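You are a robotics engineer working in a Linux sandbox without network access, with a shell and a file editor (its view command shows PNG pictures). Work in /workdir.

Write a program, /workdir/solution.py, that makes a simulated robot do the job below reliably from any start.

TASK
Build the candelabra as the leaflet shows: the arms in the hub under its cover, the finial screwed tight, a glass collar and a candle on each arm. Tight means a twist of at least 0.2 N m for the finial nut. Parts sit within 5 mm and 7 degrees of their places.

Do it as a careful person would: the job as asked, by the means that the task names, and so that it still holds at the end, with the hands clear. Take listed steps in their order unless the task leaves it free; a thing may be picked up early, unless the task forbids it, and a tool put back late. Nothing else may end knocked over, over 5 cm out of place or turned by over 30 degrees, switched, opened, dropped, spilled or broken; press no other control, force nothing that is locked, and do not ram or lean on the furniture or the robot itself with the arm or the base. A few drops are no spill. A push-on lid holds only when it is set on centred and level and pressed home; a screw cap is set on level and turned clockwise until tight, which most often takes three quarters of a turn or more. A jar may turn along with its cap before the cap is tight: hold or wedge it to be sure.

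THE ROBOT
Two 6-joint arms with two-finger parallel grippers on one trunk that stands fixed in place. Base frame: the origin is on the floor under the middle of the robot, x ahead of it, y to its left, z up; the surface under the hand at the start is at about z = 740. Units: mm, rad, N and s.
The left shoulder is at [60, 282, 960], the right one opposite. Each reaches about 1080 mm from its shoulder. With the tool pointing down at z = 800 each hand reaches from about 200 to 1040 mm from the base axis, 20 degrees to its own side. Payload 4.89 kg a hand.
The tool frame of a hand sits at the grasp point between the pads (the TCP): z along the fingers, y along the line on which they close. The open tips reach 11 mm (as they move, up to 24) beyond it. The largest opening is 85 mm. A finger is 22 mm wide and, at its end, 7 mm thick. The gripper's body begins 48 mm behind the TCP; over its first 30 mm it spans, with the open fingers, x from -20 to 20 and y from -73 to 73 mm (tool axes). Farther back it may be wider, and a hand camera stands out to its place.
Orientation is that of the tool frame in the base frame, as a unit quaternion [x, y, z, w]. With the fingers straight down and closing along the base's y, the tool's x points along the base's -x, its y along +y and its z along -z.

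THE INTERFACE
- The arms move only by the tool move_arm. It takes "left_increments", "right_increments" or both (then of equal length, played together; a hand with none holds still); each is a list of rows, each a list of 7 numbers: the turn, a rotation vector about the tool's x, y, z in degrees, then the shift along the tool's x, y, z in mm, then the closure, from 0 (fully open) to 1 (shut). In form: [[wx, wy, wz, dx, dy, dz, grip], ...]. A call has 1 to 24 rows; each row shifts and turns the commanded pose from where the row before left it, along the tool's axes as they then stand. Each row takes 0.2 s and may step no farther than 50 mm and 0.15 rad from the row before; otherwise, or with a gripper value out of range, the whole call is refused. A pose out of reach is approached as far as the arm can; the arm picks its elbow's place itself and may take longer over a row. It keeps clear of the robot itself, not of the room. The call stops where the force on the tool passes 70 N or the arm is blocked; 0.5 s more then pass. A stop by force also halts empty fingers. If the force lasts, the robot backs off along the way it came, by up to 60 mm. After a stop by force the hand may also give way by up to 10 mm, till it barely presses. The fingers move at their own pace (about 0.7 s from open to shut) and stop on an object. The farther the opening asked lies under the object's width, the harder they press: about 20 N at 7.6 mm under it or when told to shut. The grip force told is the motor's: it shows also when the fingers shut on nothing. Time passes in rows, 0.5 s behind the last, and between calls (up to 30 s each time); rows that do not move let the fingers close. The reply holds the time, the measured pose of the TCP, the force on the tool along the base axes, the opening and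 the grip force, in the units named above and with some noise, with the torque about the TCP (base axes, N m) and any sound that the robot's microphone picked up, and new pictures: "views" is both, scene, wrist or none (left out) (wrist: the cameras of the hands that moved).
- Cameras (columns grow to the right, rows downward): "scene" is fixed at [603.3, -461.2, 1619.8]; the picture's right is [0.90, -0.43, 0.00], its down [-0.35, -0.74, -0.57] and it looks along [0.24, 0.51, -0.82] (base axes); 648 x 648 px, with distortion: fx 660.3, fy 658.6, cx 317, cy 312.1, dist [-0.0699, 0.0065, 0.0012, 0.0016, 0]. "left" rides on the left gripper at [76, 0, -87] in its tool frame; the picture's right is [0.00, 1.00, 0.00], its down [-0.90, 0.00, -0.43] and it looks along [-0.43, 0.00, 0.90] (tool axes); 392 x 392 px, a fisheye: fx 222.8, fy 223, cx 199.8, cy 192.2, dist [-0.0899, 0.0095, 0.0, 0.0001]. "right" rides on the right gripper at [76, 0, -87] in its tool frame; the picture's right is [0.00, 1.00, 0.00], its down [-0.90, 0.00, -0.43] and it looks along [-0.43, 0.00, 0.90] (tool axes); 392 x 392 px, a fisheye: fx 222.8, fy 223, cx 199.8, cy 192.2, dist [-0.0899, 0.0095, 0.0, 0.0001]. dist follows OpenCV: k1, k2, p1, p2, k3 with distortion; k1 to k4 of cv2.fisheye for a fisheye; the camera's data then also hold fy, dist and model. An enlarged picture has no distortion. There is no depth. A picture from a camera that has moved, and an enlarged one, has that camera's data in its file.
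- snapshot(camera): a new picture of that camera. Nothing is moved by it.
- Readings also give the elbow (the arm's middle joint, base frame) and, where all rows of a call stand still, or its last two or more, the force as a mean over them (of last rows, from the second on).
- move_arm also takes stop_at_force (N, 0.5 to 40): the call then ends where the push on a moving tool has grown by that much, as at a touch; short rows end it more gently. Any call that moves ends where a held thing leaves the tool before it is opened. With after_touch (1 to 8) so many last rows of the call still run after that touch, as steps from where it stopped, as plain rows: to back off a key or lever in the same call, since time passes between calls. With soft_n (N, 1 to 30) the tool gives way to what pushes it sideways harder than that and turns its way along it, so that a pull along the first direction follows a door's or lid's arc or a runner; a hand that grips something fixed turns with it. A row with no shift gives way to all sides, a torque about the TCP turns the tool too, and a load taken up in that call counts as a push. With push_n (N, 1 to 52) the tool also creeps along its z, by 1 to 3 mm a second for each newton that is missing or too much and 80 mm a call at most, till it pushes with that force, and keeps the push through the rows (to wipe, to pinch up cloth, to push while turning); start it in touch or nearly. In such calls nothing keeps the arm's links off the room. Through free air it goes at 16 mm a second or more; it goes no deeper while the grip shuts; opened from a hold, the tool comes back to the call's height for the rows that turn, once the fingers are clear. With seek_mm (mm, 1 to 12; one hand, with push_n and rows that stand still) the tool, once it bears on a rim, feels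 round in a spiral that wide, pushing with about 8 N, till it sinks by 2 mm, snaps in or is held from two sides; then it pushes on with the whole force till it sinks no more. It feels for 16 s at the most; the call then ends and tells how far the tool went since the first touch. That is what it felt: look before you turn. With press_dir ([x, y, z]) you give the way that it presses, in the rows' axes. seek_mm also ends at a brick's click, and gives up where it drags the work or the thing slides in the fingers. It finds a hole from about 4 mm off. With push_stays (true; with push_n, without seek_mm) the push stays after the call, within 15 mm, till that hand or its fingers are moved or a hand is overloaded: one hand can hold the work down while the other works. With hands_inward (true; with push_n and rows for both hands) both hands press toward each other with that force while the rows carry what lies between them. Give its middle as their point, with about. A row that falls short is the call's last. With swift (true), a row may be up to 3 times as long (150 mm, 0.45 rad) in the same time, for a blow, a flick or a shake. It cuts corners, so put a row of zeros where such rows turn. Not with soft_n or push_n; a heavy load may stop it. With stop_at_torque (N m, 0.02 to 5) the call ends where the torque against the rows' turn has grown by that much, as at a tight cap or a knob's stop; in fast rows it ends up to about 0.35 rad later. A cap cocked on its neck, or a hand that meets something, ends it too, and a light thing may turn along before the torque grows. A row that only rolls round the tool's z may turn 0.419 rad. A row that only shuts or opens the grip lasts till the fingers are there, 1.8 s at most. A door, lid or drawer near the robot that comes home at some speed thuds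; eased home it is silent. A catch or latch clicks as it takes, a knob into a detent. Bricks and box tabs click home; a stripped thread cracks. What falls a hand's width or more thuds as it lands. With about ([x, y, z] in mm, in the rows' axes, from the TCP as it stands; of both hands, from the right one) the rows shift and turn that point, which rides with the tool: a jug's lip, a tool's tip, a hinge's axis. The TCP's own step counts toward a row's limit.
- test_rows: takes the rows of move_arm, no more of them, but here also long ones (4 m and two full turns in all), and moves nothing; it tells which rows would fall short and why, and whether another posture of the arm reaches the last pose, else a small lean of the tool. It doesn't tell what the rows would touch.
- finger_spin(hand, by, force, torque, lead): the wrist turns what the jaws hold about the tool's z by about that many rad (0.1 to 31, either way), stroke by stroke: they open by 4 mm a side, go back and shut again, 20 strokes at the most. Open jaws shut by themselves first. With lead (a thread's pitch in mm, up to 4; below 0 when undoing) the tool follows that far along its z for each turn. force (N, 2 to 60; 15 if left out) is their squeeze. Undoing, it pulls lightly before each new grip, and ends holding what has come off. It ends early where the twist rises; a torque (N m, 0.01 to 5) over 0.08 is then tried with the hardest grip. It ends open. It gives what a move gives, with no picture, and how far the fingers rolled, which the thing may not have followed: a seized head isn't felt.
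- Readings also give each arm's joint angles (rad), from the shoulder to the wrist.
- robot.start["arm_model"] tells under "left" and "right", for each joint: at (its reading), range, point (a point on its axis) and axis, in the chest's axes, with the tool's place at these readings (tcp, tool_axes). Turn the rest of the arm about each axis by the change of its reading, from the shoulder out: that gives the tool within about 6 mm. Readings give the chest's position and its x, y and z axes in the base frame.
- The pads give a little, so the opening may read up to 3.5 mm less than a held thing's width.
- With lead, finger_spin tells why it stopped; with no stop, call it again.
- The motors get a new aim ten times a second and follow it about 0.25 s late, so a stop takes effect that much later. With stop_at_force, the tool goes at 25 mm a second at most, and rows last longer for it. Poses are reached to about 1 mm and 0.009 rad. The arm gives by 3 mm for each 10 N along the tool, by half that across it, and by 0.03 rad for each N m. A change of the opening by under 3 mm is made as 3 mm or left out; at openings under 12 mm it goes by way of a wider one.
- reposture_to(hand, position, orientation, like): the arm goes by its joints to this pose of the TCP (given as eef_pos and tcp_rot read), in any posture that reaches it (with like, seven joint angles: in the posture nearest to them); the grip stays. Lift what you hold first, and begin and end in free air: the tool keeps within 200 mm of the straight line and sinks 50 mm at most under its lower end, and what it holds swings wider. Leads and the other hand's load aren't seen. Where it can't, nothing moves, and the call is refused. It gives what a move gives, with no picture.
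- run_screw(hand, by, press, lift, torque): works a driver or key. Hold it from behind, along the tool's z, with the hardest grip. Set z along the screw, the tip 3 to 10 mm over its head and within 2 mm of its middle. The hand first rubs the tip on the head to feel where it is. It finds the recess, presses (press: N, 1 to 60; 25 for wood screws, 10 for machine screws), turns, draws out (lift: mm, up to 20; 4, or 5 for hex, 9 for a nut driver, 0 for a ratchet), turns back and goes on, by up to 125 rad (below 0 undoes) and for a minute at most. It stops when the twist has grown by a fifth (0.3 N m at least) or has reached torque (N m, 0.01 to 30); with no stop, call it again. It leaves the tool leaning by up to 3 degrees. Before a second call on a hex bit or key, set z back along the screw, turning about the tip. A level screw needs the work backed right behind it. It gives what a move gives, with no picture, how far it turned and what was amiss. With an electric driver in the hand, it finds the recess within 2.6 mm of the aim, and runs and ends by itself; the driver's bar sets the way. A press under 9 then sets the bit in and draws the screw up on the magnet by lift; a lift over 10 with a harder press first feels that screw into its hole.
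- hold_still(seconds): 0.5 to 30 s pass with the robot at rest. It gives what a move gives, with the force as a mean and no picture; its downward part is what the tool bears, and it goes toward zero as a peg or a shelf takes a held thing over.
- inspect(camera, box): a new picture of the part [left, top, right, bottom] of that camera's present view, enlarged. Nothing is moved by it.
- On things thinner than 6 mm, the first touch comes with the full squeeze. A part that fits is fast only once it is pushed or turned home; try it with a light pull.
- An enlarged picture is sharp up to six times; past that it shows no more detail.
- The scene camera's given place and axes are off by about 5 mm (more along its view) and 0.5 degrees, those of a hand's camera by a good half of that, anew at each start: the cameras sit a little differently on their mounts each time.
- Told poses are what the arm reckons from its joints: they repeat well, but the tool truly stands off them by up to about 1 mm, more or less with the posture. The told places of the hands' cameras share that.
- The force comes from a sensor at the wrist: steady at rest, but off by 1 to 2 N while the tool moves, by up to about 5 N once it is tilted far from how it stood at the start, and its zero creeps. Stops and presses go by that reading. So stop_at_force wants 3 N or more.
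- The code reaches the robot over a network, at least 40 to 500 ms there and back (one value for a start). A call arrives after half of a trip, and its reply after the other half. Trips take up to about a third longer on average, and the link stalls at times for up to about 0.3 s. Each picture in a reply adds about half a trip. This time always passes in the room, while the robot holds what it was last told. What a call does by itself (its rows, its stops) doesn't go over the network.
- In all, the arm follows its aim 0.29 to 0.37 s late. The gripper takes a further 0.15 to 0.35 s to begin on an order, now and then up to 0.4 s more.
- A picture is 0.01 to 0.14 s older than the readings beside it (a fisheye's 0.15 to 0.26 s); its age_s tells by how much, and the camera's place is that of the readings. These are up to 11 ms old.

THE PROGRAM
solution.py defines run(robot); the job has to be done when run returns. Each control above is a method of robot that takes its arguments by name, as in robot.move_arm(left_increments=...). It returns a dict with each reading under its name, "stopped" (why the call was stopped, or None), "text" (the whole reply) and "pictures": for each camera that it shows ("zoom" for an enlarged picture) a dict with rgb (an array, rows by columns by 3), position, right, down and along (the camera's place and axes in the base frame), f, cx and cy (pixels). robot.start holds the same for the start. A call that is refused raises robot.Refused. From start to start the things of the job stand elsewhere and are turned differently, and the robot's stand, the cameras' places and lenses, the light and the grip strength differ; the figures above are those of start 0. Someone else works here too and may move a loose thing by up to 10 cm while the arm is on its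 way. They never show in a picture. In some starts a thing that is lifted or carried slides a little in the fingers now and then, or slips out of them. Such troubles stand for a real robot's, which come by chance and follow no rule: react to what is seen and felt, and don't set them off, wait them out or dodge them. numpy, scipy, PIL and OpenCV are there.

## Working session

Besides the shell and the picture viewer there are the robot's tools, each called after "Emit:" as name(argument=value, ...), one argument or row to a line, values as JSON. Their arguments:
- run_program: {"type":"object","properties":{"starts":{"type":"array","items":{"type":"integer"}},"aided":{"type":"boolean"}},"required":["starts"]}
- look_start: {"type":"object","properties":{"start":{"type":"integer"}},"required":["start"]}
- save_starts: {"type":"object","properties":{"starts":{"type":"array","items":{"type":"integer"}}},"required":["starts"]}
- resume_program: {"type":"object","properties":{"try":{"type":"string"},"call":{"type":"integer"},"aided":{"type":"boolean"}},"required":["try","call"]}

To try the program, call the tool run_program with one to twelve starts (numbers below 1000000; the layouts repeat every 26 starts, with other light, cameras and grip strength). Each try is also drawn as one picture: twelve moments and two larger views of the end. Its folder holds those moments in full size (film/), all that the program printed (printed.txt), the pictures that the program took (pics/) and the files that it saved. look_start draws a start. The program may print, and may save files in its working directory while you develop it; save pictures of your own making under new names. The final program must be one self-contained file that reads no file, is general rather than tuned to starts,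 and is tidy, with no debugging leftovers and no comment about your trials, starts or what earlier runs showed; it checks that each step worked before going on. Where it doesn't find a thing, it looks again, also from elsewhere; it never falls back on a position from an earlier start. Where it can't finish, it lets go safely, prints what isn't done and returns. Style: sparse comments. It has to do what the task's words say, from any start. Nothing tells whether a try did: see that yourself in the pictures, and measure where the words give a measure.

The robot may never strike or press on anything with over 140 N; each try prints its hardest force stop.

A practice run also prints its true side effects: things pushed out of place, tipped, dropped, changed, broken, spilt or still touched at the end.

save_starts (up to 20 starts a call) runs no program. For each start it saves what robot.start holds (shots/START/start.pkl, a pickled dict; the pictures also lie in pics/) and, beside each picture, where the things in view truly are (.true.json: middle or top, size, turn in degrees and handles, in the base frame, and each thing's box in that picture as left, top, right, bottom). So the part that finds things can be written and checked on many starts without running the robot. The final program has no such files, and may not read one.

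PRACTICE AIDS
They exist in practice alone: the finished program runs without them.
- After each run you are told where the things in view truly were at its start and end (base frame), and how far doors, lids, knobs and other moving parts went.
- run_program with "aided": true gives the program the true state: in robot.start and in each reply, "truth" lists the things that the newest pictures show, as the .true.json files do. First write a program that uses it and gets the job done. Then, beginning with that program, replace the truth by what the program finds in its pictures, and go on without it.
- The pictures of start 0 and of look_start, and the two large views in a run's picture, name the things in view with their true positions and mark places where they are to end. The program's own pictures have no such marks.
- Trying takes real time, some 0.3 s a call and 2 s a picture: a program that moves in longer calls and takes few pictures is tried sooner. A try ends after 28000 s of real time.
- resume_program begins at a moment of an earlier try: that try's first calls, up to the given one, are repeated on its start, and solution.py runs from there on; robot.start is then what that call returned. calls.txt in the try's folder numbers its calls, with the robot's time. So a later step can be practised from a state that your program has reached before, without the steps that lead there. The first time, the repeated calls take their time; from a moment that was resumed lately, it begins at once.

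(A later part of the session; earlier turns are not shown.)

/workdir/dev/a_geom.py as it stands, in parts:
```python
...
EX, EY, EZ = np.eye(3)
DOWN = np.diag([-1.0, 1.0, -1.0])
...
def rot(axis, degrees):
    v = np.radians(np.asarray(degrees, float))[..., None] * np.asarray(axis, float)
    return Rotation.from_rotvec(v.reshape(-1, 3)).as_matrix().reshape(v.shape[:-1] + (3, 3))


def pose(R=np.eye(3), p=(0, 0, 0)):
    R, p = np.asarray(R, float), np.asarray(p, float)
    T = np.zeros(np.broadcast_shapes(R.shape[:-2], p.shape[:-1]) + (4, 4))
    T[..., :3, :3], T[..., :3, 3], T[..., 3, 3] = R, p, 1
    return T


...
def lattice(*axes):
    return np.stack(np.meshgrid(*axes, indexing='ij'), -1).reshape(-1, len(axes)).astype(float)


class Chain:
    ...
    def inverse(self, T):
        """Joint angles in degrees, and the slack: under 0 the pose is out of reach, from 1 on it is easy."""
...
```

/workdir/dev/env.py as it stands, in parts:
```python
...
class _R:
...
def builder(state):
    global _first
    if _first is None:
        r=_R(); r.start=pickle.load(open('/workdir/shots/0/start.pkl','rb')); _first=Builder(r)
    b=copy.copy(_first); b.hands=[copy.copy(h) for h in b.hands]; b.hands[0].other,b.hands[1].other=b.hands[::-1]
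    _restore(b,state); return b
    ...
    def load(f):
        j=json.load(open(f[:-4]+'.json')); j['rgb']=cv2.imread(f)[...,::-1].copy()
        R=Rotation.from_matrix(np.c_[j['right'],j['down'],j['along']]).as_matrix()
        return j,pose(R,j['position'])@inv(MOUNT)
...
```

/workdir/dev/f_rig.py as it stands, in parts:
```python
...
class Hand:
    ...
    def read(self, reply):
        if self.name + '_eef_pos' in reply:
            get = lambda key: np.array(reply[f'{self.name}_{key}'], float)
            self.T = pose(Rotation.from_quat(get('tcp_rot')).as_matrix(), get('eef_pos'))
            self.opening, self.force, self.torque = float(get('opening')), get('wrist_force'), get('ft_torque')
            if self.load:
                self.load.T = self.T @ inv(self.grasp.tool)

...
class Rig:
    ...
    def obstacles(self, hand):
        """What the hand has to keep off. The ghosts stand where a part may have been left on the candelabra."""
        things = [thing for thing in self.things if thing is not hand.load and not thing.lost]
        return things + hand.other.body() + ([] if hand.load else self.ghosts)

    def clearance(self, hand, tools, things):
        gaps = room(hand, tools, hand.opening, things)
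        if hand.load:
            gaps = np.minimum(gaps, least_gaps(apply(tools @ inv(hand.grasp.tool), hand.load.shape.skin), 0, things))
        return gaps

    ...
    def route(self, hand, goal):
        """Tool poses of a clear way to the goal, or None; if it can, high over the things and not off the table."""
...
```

```bash
cd /workdir && cat dev/i_job.py
```

```text
# ---------------------------------------------------------------- building

ORDER = ['foot', 'bead', 'hub'] + ['arm'] * 3 + ['cover', 'finial'] + ['collar'] * 3 + ['candle'] * 3
STACK = dict(zip(('bead', 'hub', 'cover', 'finial'), np.cumsum([SEAT, BEAD_HEIGHT, HUB_HEIGHT, COVER_HEIGHT])))
THREAD, PITCH, TIGHT, ENOUGH = 8.0, 1.25, 0.32, 0.25
LEAD = PITCH / 2 / np.pi
SAG = 2.0
DEMANDS = ((1.5, 50), (0, 50), (0, 68), (-1.3, 68))


class Mover(Scout):
    """Takes parts up, passes them on and sets them down."""

    @property
    def carrier(self):
        return next((hand for hand in self.hands if hand.load), None)

    def withdraw(self, hand):
        """Draws the hand out from among the things: upward with a load, else along its fingers."""
        if not hand.load and hand.closure > 0.99:
            self.grip(hand, hand.opening + 12)
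        things = self.obstacles(hand)
        path = (above if hand.load else back)(hand.T, np.arange(0, 160, 5.0))
        path = path[:max(1, np.argmax(np.r_[hand.chain.inverse(path)[1] < 0, True]))]
        clear = np.argmax(np.r_[self.clearance(hand, path, things)[:-1] > 16, True])
        if clear:
            self.feel(hand, path[clear], 22, 5)

    def close_on(self, hand, thing, grasp):
        tool = thing.T @ grasp.tool
        self.glide(hand, back(tool, 22))
        if self.feel(hand, tool, 6, 3) and norm(hand.T[:3, 3] - tool[:3, 3]) > 2:
            raise Trouble(f'the fingers met something on the way to the {thing.name}')
        self.grip(hand, 0)
        self.note('gripped', thing.name, hand.opening, hand.force, self.last[hand.name + '_grip_force'])  #D
        if not -5 < hand.opening - grasp.width < 3:
            raise Trouble(f'the fingers did not close well on the {thing.name}')
        hand.load, hand.grasp = thing, grasp._replace(tool=inv(thing.T) @ hand.T, kind='held')

    def take(self, thing, hand, grasp, opening):
        self.note('take', thing.name, hand.name, grasp[1:], opening, angle((thing.T @ grasp.tool)[:3, 2], -EZ), angle(grasp.tool[:3, 2], -EZ))  #D
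        self.tried, self.ghosts = self.tried + [thing.T @ grasp.tool], []
        self.park(hand.other)
        self.grip(hand, opening)
        self.travel(hand, back(thing.T @ grasp.tool, APPROACH[-1]))
        self.rest()
        view = self.picture(hand, thing.middle, 2 * thing.shape.reach + 40).behind(thing.near(self.others(thing), 40))
        T = fit(thing.shape, thing.T, [view], FINE, leash(thing.shape, thing.T, (1.5, 1.5, 0.4), 1.0))
        self.note('recheck', apply(T, thing.shape.middle) - thing.middle, support(thing.shape, T, [view], 0.45))  #D
        if support(thing.shape, T, [view], 0.45) < 0.6 * SURE[thing.name]:
            raise Trouble(f'the {thing.name} is not where it was')
        thing.T, self.attitude = T, T[:3, :3]
        self.close_on(hand, thing, grasp)
        self.withdraw(hand)
        if self.clearance(hand, hand.T[None], self.obstacles(hand))[0] < 3:
            raise Trouble(f'the {thing.name} does not come free')
        return hand

    def let_go(self, hand, opening):
        hand.load = None
        self.grip(hand, opening)
        self.glide(hand, back(hand.T, APPROACH[-1]))

    def put_down(self, hand, goal, opening):
        self.note('put down', hand.load.name, goal[:3, 3])  #D
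        self.travel(hand, above(goal @ hand.grasp.tool, 25))
        if not self.feel(hand, above(goal @ hand.grasp.tool, 4), 4, 4):
            self.feel(hand, above(goal @ hand.grasp.tool, -5), 3, 0.8)
        self.note('down', hand.load.T[:3, 3], hand.force)  #D
        hand.load.T = moved(goal, (hand.load.T[:3, 3] - goal[:3, 3]) * [1, 1, 0])
        self.let_go(hand, opening)

    def lay_aside(self, hand):
        """Puts the held part on a free place of the table, if it can in the way that it lay before."""
        planner = Planner(self, hand.load, None, 0.0)
        for R in (self.attitude, *rot(EX, [0, 90, -90]), None):
            if setting := planner.aside(hand, hand.grasp, R):
                return self.put_down(hand, *setting[:2])

    def hand_over(self, giver, meeting, grasp):
        taker, thing = giver.other, giver.load
        self.note('hand over', giver.name, meeting[:3, 3], grasp[1:])  #D
        self.travel(giver, meeting @ giver.grasp.tool)
        self.grip(taker, grasp.width + PASSING)
        self.travel(taker, back(thing.T @ grasp.tool, APPROACH[-1]))
        self.rest()
        views = [self.load_view(hand, thing) for hand in (giver, taker)]
        self.measure_load(giver, views)
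        self.regrasp(giver, nudged(thing.shape, thing.T, views[1]))
        way_in = back(thing.T @ grasp.tool, APPROACH)
        if self.clearance(taker, way_in, giver.body(giver.T, giver.grasp.width)).min() < -1:
            raise Trouble(f'the {thing.name} has slid in the fingers')
        self.close_on(taker, thing, grasp)
        self.let_go(giver, giver.grasp.width + PASSING)
        self.park(giver)
        return taker

    def clear_off(self):
        """Sets down what is held, and takes the hands away."""
        for hand in self.hands:
            with contextlib.suppress(Trouble):
                if hand.load:
                    self.lay_aside(hand)
            with contextlib.suppress(Trouble):
                if hand.load:
                    self.feel(hand, above(hand.T, TABLE - hand.load.skin[:, 2].min()), 4, 4)
                    self.let_go(hand, hand.opening + 15)
                self.withdraw(hand)
                self.park(hand)


class Builder(Mover):
    """Goes through the leaflet's steps."""

    def build(self):
        self.persist(self.take_stock, 4)
        self.built.append(next(thing for thing in self.things if thing.name == 'foot'))
        self.persist(self.bring_foot)
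        self.checkpoint()  #D
        self.assemble()

    def assemble(self):
        for reviews in range(3):
            while self.missing():
                self.persist(self.add_part)
                self.checkpoint()  #D
            if reviews < 2:
                self.persist(self.review)
            if not self.missing():
                return

    def made(self, name):
        return [thing for thing in self.built if thing.name == name]

    def missing(self):
        return [name for k, name in enumerate(ORDER) if ORDER[:k].count(name) >= len(self.made(name))]

    def persist(self, step, attempts=10):
        self.tried = []
        for hand in self.hands:
            hand.stalls = 0
        for attempt in range(attempts):
            try:
                for hand in self.hands if attempt else ():
                    self.withdraw(hand)
                if self.carrier and (attempt % 3 == 2 or self.carrier.grasp.kind == 'loose'):
                    self.lay_aside(self.carrier)
                return step()
            except (Trouble, ValueError) as trouble:
                print(f'Trying again, as {trouble}.')
                self.note('TROUBLE', str(trouble))  #D
                self.halt(trouble)  #D
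                last = trouble
        raise last

    def bring_foot(self):
        """Stands the foot where both hands can work around it."""
        foot, hand = self.built[0], self.carrier
        if not hand and (foot.lost or not self.examine(foot)):
            foot = self.built[0] = self.recover(foot)
        P = lattice(np.arange(self.table[0, 0] + 85, 800, 10), np.arange(-200, 400, 10), [TABLE + 4])
        gaps = np.min([thing.distance(P) for thing in self.others(foot)], 0)
        parts = np.min([norm((P - t.middle)[:, :2]) - t.shape.reach for t in self.others(foot) if t.name in ORDER], 0)
        cost = np.max([norm((P - h.chain.base)[:, :2]) for h in self.hands], 0) / 30 + \
            (np.maximum(190 - parts, 0) / 30) ** 2 + np.maximum(80 - gaps, 0)
        place = Place('foot', Thing(foot.shape, pose(p=P[np.argmin(cost)] - 4 * EZ)), pose(), 0, SPINS)
        if not hand:
            planner = Planner(self, foot, place)
            if not (plan := planner.pick(foot.T, [planner.direct], self.tried)):
                foot.T = pose(p=[*foot.T[:2, 3], TABLE])
                return
            hand = self.take(foot, *plan)
        if not (setting := Planner(self, foot, place, -1).direct(hand, hand.grasp)):
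            self.lay_aside(hand)
            raise Trouble('the foot cannot be set down there')
        low_way = line(hand.T, above(setting[0] @ hand.grasp.tool, 25), 5, 0.05)
        self.note('low way', self.clearance(hand, low_way, self.obstacles(hand)).min())  #D
        if self.clearance(hand, low_way, self.obstacles(hand)).min() > 10:
            self.follow(hand, low_way, stop_at_force=8)
        self.put_down(hand, *setting[:2])
        self.locate_work(hand)

    def places(self, name):
        """The free places for such a part, the farthest from the hand that is likely to bring it first."""
        if name in STACK:
            return [Place(name, self.built[0], pose(p=STACK[name] * EZ), ROD_TOP - STACK[name], SPINS)]
        if name == 'arm':
            sockets = pose(rot(EZ, around(120))) @ pose(p=(SOCKET_RADIUS, 0, HUB_TOP))
            places = [Place(name, self.made('hub')[0], socket, PEG, pose()[None]) for socket in sockets]
        else:
            height = PAN if name == 'collar' else CUP_FLOOR
            places = [Place(name, arm, pose(p=(CUP, 0, height)), CUP_RIM - height, SPINS) for arm in self.made('arm')]
        places = [place for place in places if all(norm(place.point - t.T[:3, 3]) > 15 for t in self.made(name))]
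        return sorted(places, key=lambda place: -norm(place.point - self.hands[1].chain.base))

    def add_part(self):
        name, count = self.missing()[0], len(self.built)
        for _ in range(5):
            if self.carrier and self.carrier.load.name != name:
                self.lay_aside(self.carrier)
            elif hand := self.carrier or self.fetch(name):
                self.deliver(hand)
            if len(self.built) > count:
                if name == 'finial':
                    self.tighten()
                return
        raise Trouble(f'the {name} did not get to its place')

    def loose(self, name):
        things = [thing for thing in self.things if thing.name == name and thing not in self.built]
        return sorted(things, key=lambda thing: (not thing.lost, -round(thing.skin[:, 2].max() / 15), thing.middle[0]))

    def plan(self, thing, demands):
        for (gap, lean), place in itertools.product(demands, self.places(thing.name)):
            planner = Planner(self, thing, place, gap)
            ways = planner.direct, planner.by_table, planner.by_hands, planner.by_both
            if plan := planner.pick(thing.T, ways, self.tried, lean):
                return plan
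        return None

    def fetch(self, name):
        """Takes up such a part and returns the hand; or None, if one was in its place or had to be freed first."""
        for thing in self.loose(name):
            place = min(self.places(name), key=lambda place: norm(place.point - thing.T[:3, 3]))
            if norm((place.point - thing.T[:3, 3])[:2]) < 40 and thing.T[2, 3] > place.point[2] - 10:
                self.locate_work(self.free_hand(place.point))
                if self.examine_on(thing, place) and place.holds(thing):
                    return self.accept(thing, place)
            elif not thing.lost:
                thing.lost = not self.examine(thing)
            if thing.lost:
                thing = self.recover(thing)
            if plan := self.plan(thing, DEMANDS):
                return self.take(thing, *plan)
        if not any(self.make_way(thing) for thing in self.loose(name)):
            raise Trouble(f'no {name} can be grasped')
        return None

    def make_way(self, thing):
        """Lays aside a loose part that keeps the hands from the thing, or else the thing. Tells whether it could."""
        near = [other for other in thing.near(self.others(*self.built), 110) if other.name in ORDER]
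        blocker = thing
        for other in sorted(near, key=lambda other: other.distance(thing.skin).min()):
            other.lost = True
            if self.plan(thing, DEMANDS[1:2]):
                blocker = other
                break
        for other in near:
            other.lost = False
        if blocker is not thing and not self.examine(blocker):
            return bool(self.recover(blocker))
        for part, (gap, lean) in itertools.product((blocker, thing), DEMANDS[2:]):
            planner = Planner(self, part, None, gap)
            if plan := planner.pick(part.T, [planner.aside], self.tried, lean):
                self.lay_aside(self.take(part, *plan))
                return True
        return False

    def deliver(self, hand):
        thing = hand.load
        for _ in range(3):
            planners = [Planner(self, thing, place, gap) for place in self.places(thing.name) for gap in (1.5, 0, -1.3)]
            for planner in planners:
                if setting := planner.direct(hand, hand.grasp):
                    return self.set_on(hand, planner.place, *setting[:2])
            for planner in planners:
                if setting := planner.by_table(hand, hand.grasp):
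                    return self.put_down(hand, *setting[:2])
                if passing := planner.by_hands(hand, hand.grasp) or planner.by_both(hand, hand.grasp):
                    break
            else:
                break
            hand = self.hand_over(hand, *passing[:2])
        self.lay_aside(hand)
        raise Trouble(f'the {thing.name} cannot be brought to its place in this grasp')

    def set_on(self, hand, place, goal, opening):
        thing, spin, self.ghosts = hand.load, inv(place.seat.T) @ goal, place.ghosts(hand.load.shape)
        self.note('set on', thing.name, hand.name, goal[:3, 3], opening, angle((goal @ hand.grasp.tool)[:3, 2], -EZ))  #D
        self.travel(hand, place.lifted(spin, place.depth + HOVER) @ hand.grasp.tool)
        if not (plain := self.line_up(hand, place)):
            self.line_up_helped(hand, place, spin)
        for attempt in range(3):
            self.glide(hand, place.lifted(spin, place.depth + 6) @ hand.grasp.tool, 15)
            if attempt or not plain or thing.name in LONG:
                self.line_up_helped(hand, place, spin)
                self.glide(hand, place.lifted(spin, place.depth + 4) @ hand.grasp.tool)
            self.checkpoint('hover', spin=spin, opening=opening)  #D
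            if self.lower(hand, place, spin):
                break
            self.feel(hand, above(hand.T, place.depth + 4 - place.height(thing)), 10, 4)
        else:
            raise Trouble(f'the {thing.name} does not go on')
        thing.T = place.lifted(spin, THREAD * (thing.name == 'finial')) @ pose(rot(EY, SAG * (thing.name == 'arm')))
        self.let_go(hand, opening)
        self.confirm(hand, thing)
        self.accept(thing, place)
        self.park(hand.other)

    def accept(self, thing, place):
        thing.seat, self.ghosts = place.seat, []
        self.built.append(thing)

    def anchors(self, hand, place):
        """The built parts by which the place is measured, and the things that hide them."""
        anchors = [place.seat] + [part for part in self.built[-1:] if place.name in STACK and part.name in STACK]
        return anchors, [hand.load] + [part for part in self.built if part not in anchors]

    def line_up(self, hand, place):
        """Measures the held part and its seat with the hand's own camera, and tells whether both are plain to it."""
        anchors, screens = self.anchors(hand, place)
        self.rest()
        if not self.check_load(hand, self.load_view(hand, hand.load)):
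            return False
        view = self.picture(hand, place.point + (place.depth - 10) * EZ, 130)
        return self.track(anchors, [view.behind(screens)], place.name not in LONG)

    def line_up_helped(self, hand, place, spin):
        """Measures the held part against its seat, with the other hand's camera looking on from the side."""
        thing, helper, (anchors, screens) = hand.load, hand.other, self.anchors(hand, place)
        entry, gap = place.point + place.depth * EZ, max(place.height(thing) - place.depth, 0)
        seated, near = place.lifted(spin, np.array([0, place.depth + 6]))
        hiding = hand.body(near @ hand.grasp.tool, hand.opening) + [Thing(thing.shape, near)] + self.built
        swept = [limb for T in back(seated @ hand.grasp.tool, APPROACH[::5]) for limb in hand.body(T, 85)]
        eye = apply(near @ hand.grasp.tool, hand.mount[:3, 3])
        if not self.aim(helper, entry + 3 * EZ, 25, [eye], hiding, (50, 62, 72), avoid=swept):
            return
        views = [self.picture(helper, entry + (5 + 0.7 * gap) * EZ, 110 + 1.5 * gap), self.picture(hand, entry, 150)]
        for _ in range(2):
            if not self.track(anchors, [view.behind(screens) for view in views]):
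                self.locate_work(helper)
                raise Trouble(f'the {place.seat.name} was not where it had been')
            views = [self.aligned(view, anchors, screens) for view in views]
        if gap > 20:
            views[1] = self.load_view(hand, thing)
        self.measure_load(hand, [view.behind(self.built) for view in views])
        tools = place.lifted(spin, np.linspace(0, place.depth + gap, 7)) @ hand.grasp.tool
        if room(hand, tools, hand.opening, self.others(thing)).min() < -3:
            raise Trouble(f'the {thing.name} has slid in the fingers')

    def lower(self, hand, place, spin):
        """Slides the held part down, feeling for the hole if it meets the rim. Tells whether it reached its seat."""
        thing = hand.load
        home = 2.8 + THREAD * (thing.name == 'finial')
        slow = np.arange(-5, 5, 1.0)
        marks = np.unique(np.r_[-7, -6, slow, np.arange(5, place.depth - 5, 4.0), slow + place.depth])[::-1]
        for force in (4, 8, 8):
            path = place.lifted(spin, marks[marks < place.height(thing)]) @ hand.grasp.tool
            self.follow(hand, path, stop_at_force=force)
            self.note('lowered', place.height(thing), hand.force, hand.torque)  #D
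            if place.height(thing) < home:
                return True
            if force > 4 and place.height(thing) > place.depth - 2.5:
                self.call('move_arm', **{hand.name + '_increments': [[0, 0, 0, 0, 0, 0, 1]] * 3}, push_n=8, seek_mm=4,
                          press_dir=(-EZ @ hand.T[:3, :3]).tolist())
                self.note('sought', inv(place.lifted(spin, 0)) @ thing.T[:, 3], self.last['stopped'])  #D
                if place.height(thing) > place.depth - 2.5:
                    break
                hand.grasp = hand.grasp._replace(tool=inv(place.lifted(spin, place.height(thing))) @ hand.T)
                if place.height(thing) < home:
                    return True
        return False

    def confirm(self, hand, thing):
        """Checks that the part, just let go, is where it should be."""
        self.rest()
        view = self.picture(hand, thing.middle, 2 * thing.shape.reach + 50).behind(thing.near(self.built, 100))
        ties = [tie_point(np.zeros(3), axis, thing.T[:3, 3], 0.8) for axis in np.eye(3)]
        ties += leash(thing.shape, thing.T, 20, 2)
        for T in fit(thing.shape, thing.T, [view], (3,) + FINE, ties), nudged(thing.shape, thing.T, view):
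            score, off = support(thing.shape, T, [view], 0.45), T[:3, 3] - thing.T[:3, 3]
            self.note('confirm', thing.name, off, np.degrees(turn_between(thing.T, T)), score)  #D
            if score > SEATED[thing.name] and norm(off) < 2.5:
                break
        else:
            raise Trouble(f'the {thing.name} does not seem to sit in its place')
        if thing.name == 'arm':
            thing.T = turned(thing.T, turn_between(thing.T, T) * EZ, thing.T[:3, 3])
        self.compare(thing)  #D

    def tighten(self):
        """Spins the finial down its thread until the wrist feels the torque. Till then it doesn't count as built."""
        finial, place = self.built.pop(), self.places('finial')[0]
        planner, grasp = Planner(self, finial, place, 0.3), grasps(finial.shape)[0]
        hands = [hand for hand in self.hands if planner.direct(hand, grasp)]
        if not hands:
            raise Trouble('the finial is out of reach')
        hand = min(hands, key=lambda hand: norm(hand.T[:3, 3] - finial.middle))
        goal, opening, _ = planner.direct(hand, grasp)
        spin, height = inv(place.seat.T) @ goal, np.clip(place.height(finial), 0, THREAD)
        self.park(hand.other)
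        self.grip(hand, opening)
        self.travel(hand, back(place.lifted(spin, height) @ grasp.tool, APPROACH[-1]))
        self.rest()
        view = self.picture(hand, finial.middle, 110).behind(self.made('arm') + self.made('hub'))
        if not self.track([place.seat, *self.made('cover'), finial], [view]):
            raise Trouble('the finial is not where it was')
        self.glide(hand, back(place.lifted(spin, height) @ grasp.tool, 25))
        for _ in range(6):
            finial.T = place.lifted(spin, max(height, 0))
            self.feel(hand, pose(hand.T[:3, :3], (finial.T @ grasp.tool)[:3, 3]), 6, 3)
            reply = self.call('finger_spin', hand=hand.name, by=float(np.clip(height / LEAD + 6, 4, 31)), force=25,
                              torque=TIGHT if height > -1 else ENOUGH, lead=PITCH)
            height -= LEAD * abs(reply['fingers rolled'])
            self.note('spin', height, reply['stopped'], hand.T[:3, 3], hand.opening)  #D
            if 'torque' in (reply['stopped'] or ''):
                break
        else:
            raise Trouble('the finial does not get tight')
        if height > 3:
            self.call('finger_spin', hand=hand.name, by=float((height - THREAD) / LEAD - 3), force=60, lead=-PITCH)
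            self.let_go(hand, opening)
            raise Trouble('the finial jammed high on its thread')
        finial.T = place.lifted(spin, 0)
        self.let_go(hand, opening)
        self.confirm(hand, finial)
        self.accept(finial, place)
        self.locate_work(hand)

    def review(self):
        """Looks the finished candelabra over, and takes the parts that don't seem to be on it off the list."""
        views = self.look_around(self.free_hand(self.built[0].middle), self.made('finial')[0].middle, 300, 2)
        for thing in self.made('candle') + self.made('collar'):
            seen = [view.behind([part for part in self.built if part is not thing]) for view in views]
            T = fit(thing.shape, thing.T, seen, FINE, leash(thing.shape, thing.T, 1.5, 1))
            self.note('review', thing.name, T[:3, 3] - thing.T[:3, 3], support(thing.shape, T, seen))  #D
            if support(thing.shape, T, seen) < 0.15 or norm(T[:3, 3] - thing.T[:3, 3]) > 4.5:
                self.built.remove(thing)


def run(robot):
    builder = Builder(robot)
    try:
        builder.build()
        print('The candelabra is built.')
    except Exception as trouble:
        print(f'Stopped, as {trouble}. Not done: {", ".join(builder.missing()) or "the last look"}.')
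    builder.clear_off()
```

View /workdir/runs/032_start101/film.png

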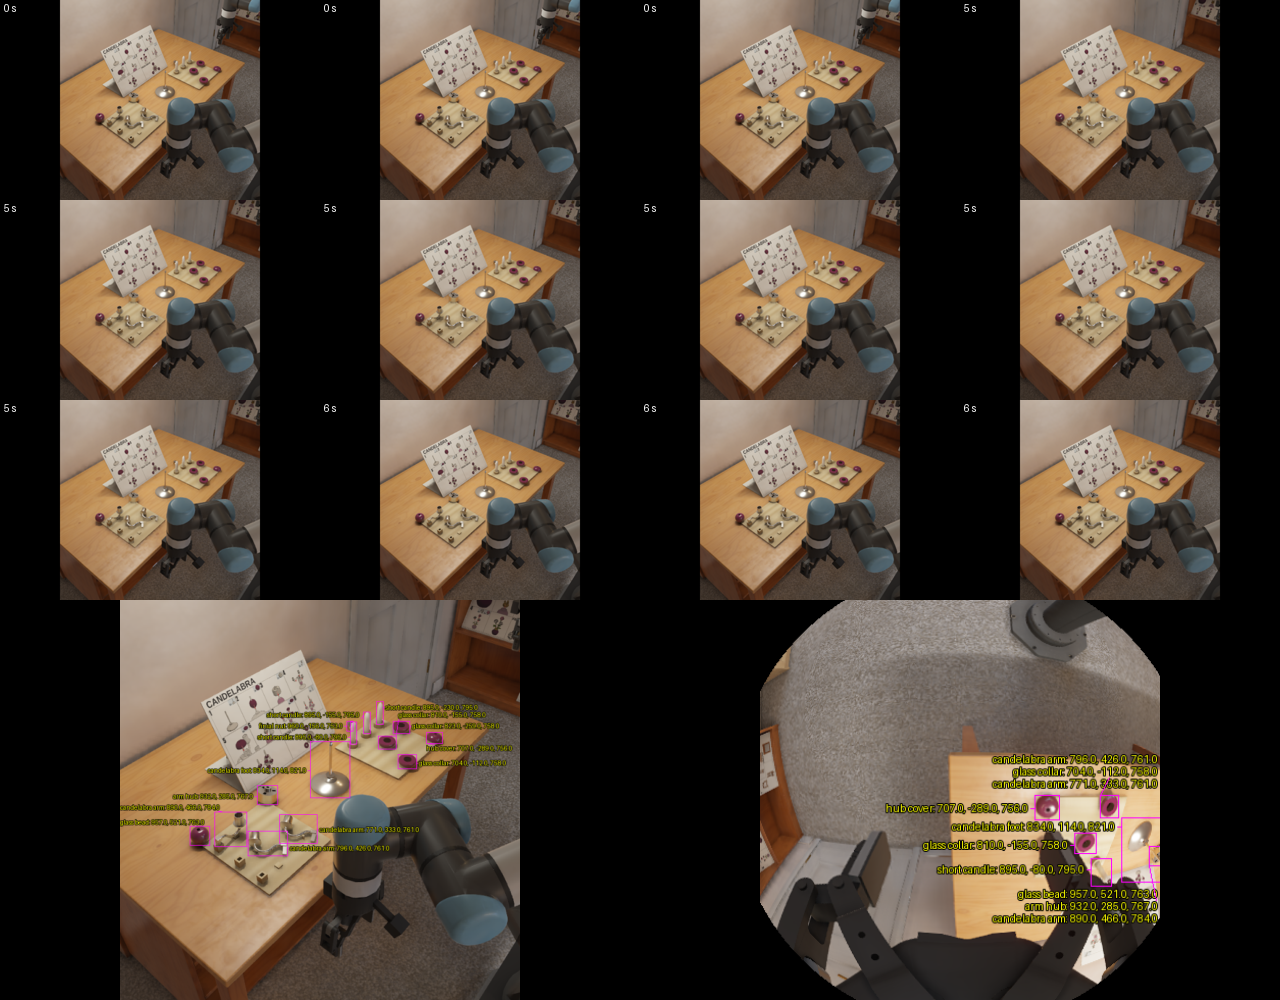

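```bash
cd /workdir && cat dev/z_debug.py && cat > /tmp/t1.py <<'E'
exec(open('/workdir/dev/env.py').read())
st=pickle.load(open('/workdir/runs/032_start101/state_1.pkl','rb'))
print(type(st), st.keys() if hasattr(st,'keys') else None)
b=builder(st.get('state',st))
for h in b.hands:
    print(h.name,h.T.round(2),h.chain.inverse(h.T),h.chain.base,h.opening)
h=b.hands[0]
stations = pose(rot(EY, -14) @ DOWN, lattice([770], (620,420,220), [1075]))
print(h.chain.inverse(stations))
for s in stations: print(b.route(h,s) is not None, b.clearance(h,s[None],b.obstacles(h)))
E
python3 /tmp/t1.py; ls shots
```

```text
# ================================================================ development only
import pickle, time, traceback, os
np.set_printoptions(precision=2, suppress=True, linewidth=200)
_T0 = time.time()
_NAMES = {'candelabra foot': 'foot', 'glass bead': 'bead', 'arm hub': 'hub', 'candelabra arm': 'arm', 'hub cover': 'cover',
          'glass collar': 'collar', 'finial nut': 'finial', 'short candle': 'candle'}
Rig.count, Rig.truth, Rig.clock, Rig.base_count = 0, (), 0.0, 0

def _fmt(x):
    if isinstance(x, (float, np.floating)): return f'{x:.2f}'
    if isinstance(x, np.ndarray): return '[' + ' '.join(f'{v:.2f}' for v in x.ravel()) + ']'
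    if isinstance(x, (list, tuple)): return '(' + ', '.join(_fmt(v) for v in x) + ')'
    return str(x)

def _note(self, *a):
    with open('log.txt', 'a') as f:
        f.write(f'{self.count:4d} {time.time() - _T0:5.0f}s ' + ' '.join(_fmt(x) for x in a) + '\n')

def _trace(self, control, arguments, reply):
    self.count += 1; self.last = reply
    self.clock = reply.get('time_s', self.clock)
    if reply.get('truth') and control == 'inspect': self.truth = reply['truth']
    with open('trace.txt', 'a') as f:
        a = {k: (len(v) if k.endswith('increments') else v) for k, v in arguments.items() if k != 'box'}
        h = arguments.get('hand') or arguments.get('camera') or ('left' if 'left_increments' in arguments else 'right' if 'right_increments' in arguments else None)
        f.write(f"{self.count} t={self.clock} {control} {a} " + (' '.join(f"{reply.get(h + '_' + k)}" for k in ('eef_pos', 'wrist_force', 'ft_torque', 'opening')) if h and control != 'inspect' else '') + f" {reply.get('stopped') or ''} "
                + ' | '.join(l for l in reply['text'].split('\n') if not l.startswith(('left_', 'right_', 'time_s', 'chest', 'truth')))[:300] * (control != 'inspect') + '\n')

def _state(self):
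    ix = lambda t: None if t is None or t not in self.things else self.things.index(t)
    return dict(count=self.count, clock=self.clock, table=self.table, things=[(t.name, t.T, t.score, t.lost, ix(t.seat)) for t in self.things],
                built=[ix(t) for t in self.built], hands=[(h.T, h.opening, h.mount, h.closure, ix(h.load), h.grasp and tuple(h.grasp)) for h in self.hands])

def _restore(self, s):
    self.count, self.table = s['count'], s['table']
    self.things = [Thing(self.kit[n], T) for n, T, *_ in s['things']]
    for t, (_, _, t.score, t.lost, k) in zip(self.things, s['things']):
        t.seat = None if k is None else self.things[k]
    self.built = [self.things[k] for k in s['built']]
    for h, (h.T, h.opening, h.mount, h.closure, k, g) in zip(self.hands, s['hands']):
        h.load, h.grasp = None if k is None else self.things[k], g and Grasp(*g)
    self.tried, self.attitude = [], np.eye(3)

def _keep(self, view, hand):
    with open('views.pkl', 'ab') as f:
        pickle.dump(dict(state=_state(self), hand=hand.name, f=view.f, cx=view.centre[0], cy=view.centre[1], camera=view.camera,
                         truth=self.truth, jpg=cv2.imencode('.webp', view.rgb, [cv2.IMWRITE_WEBP_QUALITY, 101])[1] if KEEP_RGB else None), f)

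def _checkpoint(self, tag='step', **extra):
    pickle.dump(dict(_state(self), start=self.first, extra=extra, tag=tag), open(f'state_{self.count}.pkl', 'wb'))
    self.note('CHECKPOINT', tag, len(self.built), 't=', self.clock)
    self.extra = extra
    if STOP(self, tag): raise SystemExit

def _compare(self, thing):
    c = [t for t in self.truth if _NAMES.get(t['name']) == thing.name]
    if c:
        t = min(c, key=lambda t: norm(thing.middle - t['centre']))
        self.note('   truth', thing.name, 'at', thing.middle, 'err', thing.middle - t['centre'], 'tilt', angle(thing.T[:3, 2], EZ), t['tilt'], 'yaw', heading(thing.T[:3, 0]), t['yaw'])

def _halt(self, trouble):
    self.troubles = getattr(self, 'troubles', 0) + 1
    _checkpoint(self, 'trouble')
    if self.troubles > MAX_TROUBLES: raise SystemExit

Rig.note, Rig.trace, Rig.keep, Rig.checkpoint, Rig.compare, Rig.halt = _note, _trace, _keep, _checkpoint, _compare, _halt
RESUME, MAX_TROUBLES, KEEP_RGB, EXPERIMENT = None, 99, False, None
STOP = lambda self, tag: False

class _Start:
    def __init__(self, robot, start): self.__dict__.update(robot=robot, start=start)
    def __getattr__(self, k): return getattr(self.robot, k)

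def run(robot):
    b = None
    try:
        if RESUME:
            s = pickle.load(open(RESUME, 'rb'))
            b = Builder(_Start(robot, s['start'])); b.first = s['start']; _restore(b, s)
            for h in b.hands: h.read(robot.start)
            if EXPERIMENT: EXPERIMENT(b, s['extra'])
            else: b.assemble()
        else:
            b = Builder(robot)
            b.first = {k: v for k, v in robot.start.items() if k not in ('pictures', 'truth')}
            b.first['pictures'] = {k: {a: x for a, x in p.items() if a != 'rgb'} for k, p in robot.start['pictures'].items()}
            EXPERIMENT(b, {}) if EXPERIMENT else b.build()
        b.clear_off(); print('BUILT', len(b.built), f'{time.time() - _T0:.0f}s')
    except SystemExit:
        print('halted at', len(b.built), f'{time.time() - _T0:.0f}s')
    except Trouble as e:
        b.clear_off(); print('GAVE UP', len(b.built), e)
    except Exception:
        print(traceback.format_exc()[-1200:])
<class 'dict'> dict_keys(['count', 'clock', 'table', 'things', 'built', 'hands', 'start', 'extra', 'tag'])
left [[ -1.   -0.    0.  381.3]
 [ -0.    1.   -0.  619.3]
 [  0.   -0.   -1.  984.9]
 [  0.    0.    0.    1. ]] (array([-52.8 , -15.24, 126.64, 111.3 ,  89.93, -52.69]), np.float64(-0.43383980667181504)) [ 60.2 420.  960. ] 85.2
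right [[  -1.    -0.     0.   559.5]
 [   0.     1.     0.  -469.8]
 [  -0.     0.    -1.  1080.1]
 [   0.     0.     0.     1. ]] (array([-21.38,  -0.55,  99.8 ,  99.31,  89.85, -21.38]), np.float64(2.7140609050359203)) [  60.2 -420.   960. ] 85.2
(array([[-28.5 ,  25.36,  72.8 , 110.52,  83.37, -27.78],
       [-11.96,  21.28,  78.99, 113.98,  87.13, -11.62],
       [  5.64,  25.5 ,  72.98, 112.42,  91.36,   5.48]]), array([2.45, 2.61, 2.77]))
False [25.]
False [25.]
False [25.]
0
1
10
11
12
2
3
4
5
6
7
8
9
```

Emit:
save_starts(
  starts=[101,23,49,75,127,153,57],
)

```text
shots/101: start.pkl, pics/000_scene.true.json, pics/000_right.true.json, pics/000_left.true.json
shots/23: start.pkl, pics/000_scene.true.json, pics/000_right.true.json, pics/000_left.true.json
shots/49: start.pkl, pics/000_scene.true.json, pics/000_right.true.json, pics/000_left.true.json
shots/75: start.pkl, pics/000_scene.true.json, pics/000_right.true.json, pics/000_left.true.json
shots/127: start.pkl, pics/000_scene.true.json, pics/000_right.true.json, pics/000_left.true.json
shots/153: start.pkl, pics/000_scene.true.json, pics/000_right.true.json, pics/000_left.true.json
shots/57: start.pkl, pics/000_scene.true.json, pics/000_right.true.json, pics/000_left.true.json
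```

Emit:
save_starts(
  starts=[200,201,202,203,204,205,206,208,209,210,211,212,213,214,215,216,217,218,219,220],
)

```text
shots/200: start.pkl, pics/000_scene.true.json, pics/000_right.true.json, pics/000_left.true.json
shots/201: start.pkl, pics/000_scene.true.json, pics/000_right.true.json, pics/000_left.true.json
shots/202: start.pkl, pics/000_scene.true.json, pics/000_right.true.json, pics/000_left.true.json
shots/203: start.pkl, pics/000_scene.true.json, pics/000_right.true.json, pics/000_left.true.json
shots/204: start.pkl, pics/000_scene.true.json, pics/000_right.true.json, pics/000_left.true.json
shots/205: start.pkl, pics/000_scene.true.json, pics/000_right.true.json, pics/000_left.true.json
shots/206: start.pkl, pics/000_scene.true.json, pics/000_right.true.json, pics/000_left.true.json
shots/208: start.pkl, pics/000_scene.true.json, pics/000_right.true.json, pics/000_left.true.json
shots/209: start.pkl, pics/000_scene.true.json, pics/000_right.true.json, pics/000_left.true.json
shots/210: start.pkl, pics/000_scene.true.json, pics/000_right.true.json, pics/000_left.true.json
shots/211: start.pkl, pics/000_scene.true.json, pics/000_right.true.json, pics/000_left.true.json
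shots/212: start.pkl, pics/000_scene.true.json, pics/000_right.true.json, pics/000_left.true.json
shots/213: start.pkl, pics/000_scene.true.json, pics/000_right.true.json, pics/000_left.true.json
shots/214: start.pkl, pics/000_scene.true.json, pics/000_right.true.json, pics/000_left.true.json
shots/215: start.pkl, pics/000_scene.true.json, pics/000_right.true.json, pics/000_left.true.json
shots/216: start.pkl, pics/000_scene.true.json, pics/000_right.true.json, pics/000_left.true.json
shots/217: start.pkl, pics/000_scene.true.json, pics/000_right.true.json, pics/000_left.true.json
shots/218: start.pkl, pics/000_scene.true.json, pics/000_right.true.json, pics/000_left.true.json
shots/219: start.pkl, pics/000_scene.true.json, pics/000_right.true.json, pics/000_left.true.json
shots/220: start.pkl, pics/000_scene.true.json, pics/000_right.true.json, pics/000_left.true.json
```

Emit:
save_starts(
  starts=[221,222,223,224,225,226,227,228,229,230,231,232,234,235,236,237,238,239,240,241],
)

```text
shots/221: start.pkl, pics/000_scene.true.json, pics/000_right.true.json, pics/000_left.true.json
shots/222: start.pkl, pics/000_scene.true.json, pics/000_right.true.json, pics/000_left.true.json
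shots/223: start.pkl, pics/000_scene.true.json, pics/000_right.true.json, pics/000_left.true.json
shots/224: start.pkl, pics/000_scene.true.json, pics/000_right.true.json, pics/000_left.true.json
shots/225: start.pkl, pics/000_scene.true.json, pics/000_right.true.json, pics/000_left.true.json
shots/226: start.pkl, pics/000_scene.true.json, pics/000_right.true.json, pics/000_left.true.json
shots/227: start.pkl, pics/000_scene.true.json, pics/000_right.true.json, pics/000_left.true.json
shots/228: start.pkl, pics/000_scene.true.json, pics/000_right.true.json, pics/000_left.true.json
shots/229: start.pkl, pics/000_scene.true.json, pics/000_right.true.json, pics/000_left.true.json
shots/230: start.pkl, pics/000_scene.true.json, pics/000_right.true.json, pics/000_left.true.json
shots/231: start.pkl, pics/000_scene.true.json, pics/000_right.true.json, pics/000_left.true.json
shots/232: start.pkl, pics/000_scene.true.json, pics/000_right.true.json, pics/000_left.true.json
shots/234: start.pkl, pics/000_scene.true.json, pics/000_right.true.json, pics/000_left.true.json
shots/235: start.pkl, pics/000_scene.true.json, pics/000_right.true.json, pics/000_left.true.json
shots/236: start.pkl, pics/000_scene.true.json, pics/000_right.true.json, pics/000_left.true.json
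shots/237: start.pkl, pics/000_scene.true.json, pics/000_right.true.json, pics/000_left.true.json
shots/238: start.pkl, pics/000_scene.true.json, pics/000_right.true.json, pics/000_left.true.json
shots/239: start.pkl, pics/000_scene.true.json, pics/000_right.true.json, pics/000_left.true.json
shots/240: start.pkl, pics/000_scene.true.json, pics/000_right.true.json, pics/000_left.true.json
shots/241: start.pkl, pics/000_scene.true.json, pics/000_right.true.json, pics/000_left.true.json
```

Emit:
save_starts(
  starts=[242,243,244,245,246,247,248,249,250,251,252,253,254,255,256,257,258,260,261,262],
)

```text
shots/242: start.pkl, pics/000_scene.true.json, pics/000_right.true.json, pics/000_left.true.json
shots/243: start.pkl, pics/000_scene.true.json, pics/000_right.true.json, pics/000_left.true.json
shots/244: start.pkl, pics/000_scene.true.json, pics/000_right.true.json, pics/000_left.true.json
shots/245: start.pkl, pics/000_scene.true.json, pics/000_right.true.json, pics/000_left.true.json
shots/246: start.pkl, pics/000_scene.true.json, pics/000_right.true.json, pics/000_left.true.json
shots/247: start.pkl, pics/000_scene.true.json, pics/000_right.true.json, pics/000_left.true.json
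shots/248: start.pkl, pics/000_scene.true.json, pics/000_right.true.json, pics/000_left.true.json
shots/249: start.pkl, pics/000_scene.true.json, pics/000_right.true.json, pics/000_left.true.json
shots/250: start.pkl, pics/000_scene.true.json, pics/000_right.true.json, pics/000_left.true.json
shots/251: start.pkl, pics/000_scene.true.json, pics/000_right.true.json, pics/000_left.true.json
shots/252: start.pkl, pics/000_scene.true.json, pics/000_right.true.json, pics/000_left.true.json
shots/253: start.pkl, pics/000_scene.true.json, pics/000_right.true.json, pics/000_left.true.json
shots/254: start.pkl, pics/000_scene.true.json, pics/000_right.true.json, pics/000_left.true.json
shots/255: start.pkl, pics/000_scene.true.json, pics/000_right.true.json, pics/000_left.true.json
shots/256: start.pkl, pics/000_scene.true.json, pics/000_right.true.json, pics/000_left.true.json
shots/257: start.pkl, pics/000_scene.true.json, pics/000_right.true.json, pics/000_left.true.json
shots/258: start.pkl, pics/000_scene.true.json, pics/000_right.true.json, pics/000_left.true.json
shots/260: start.pkl, pics/000_scene.true.json, pics/000_right.true.json, pics/000_left.true.json
shots/261: start.pkl, pics/000_scene.true.json, pics/000_right.true.json, pics/000_left.true.json
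shots/262: start.pkl, pics/000_scene.true.json, pics/000_right.true.json, pics/000_left.true.json
```

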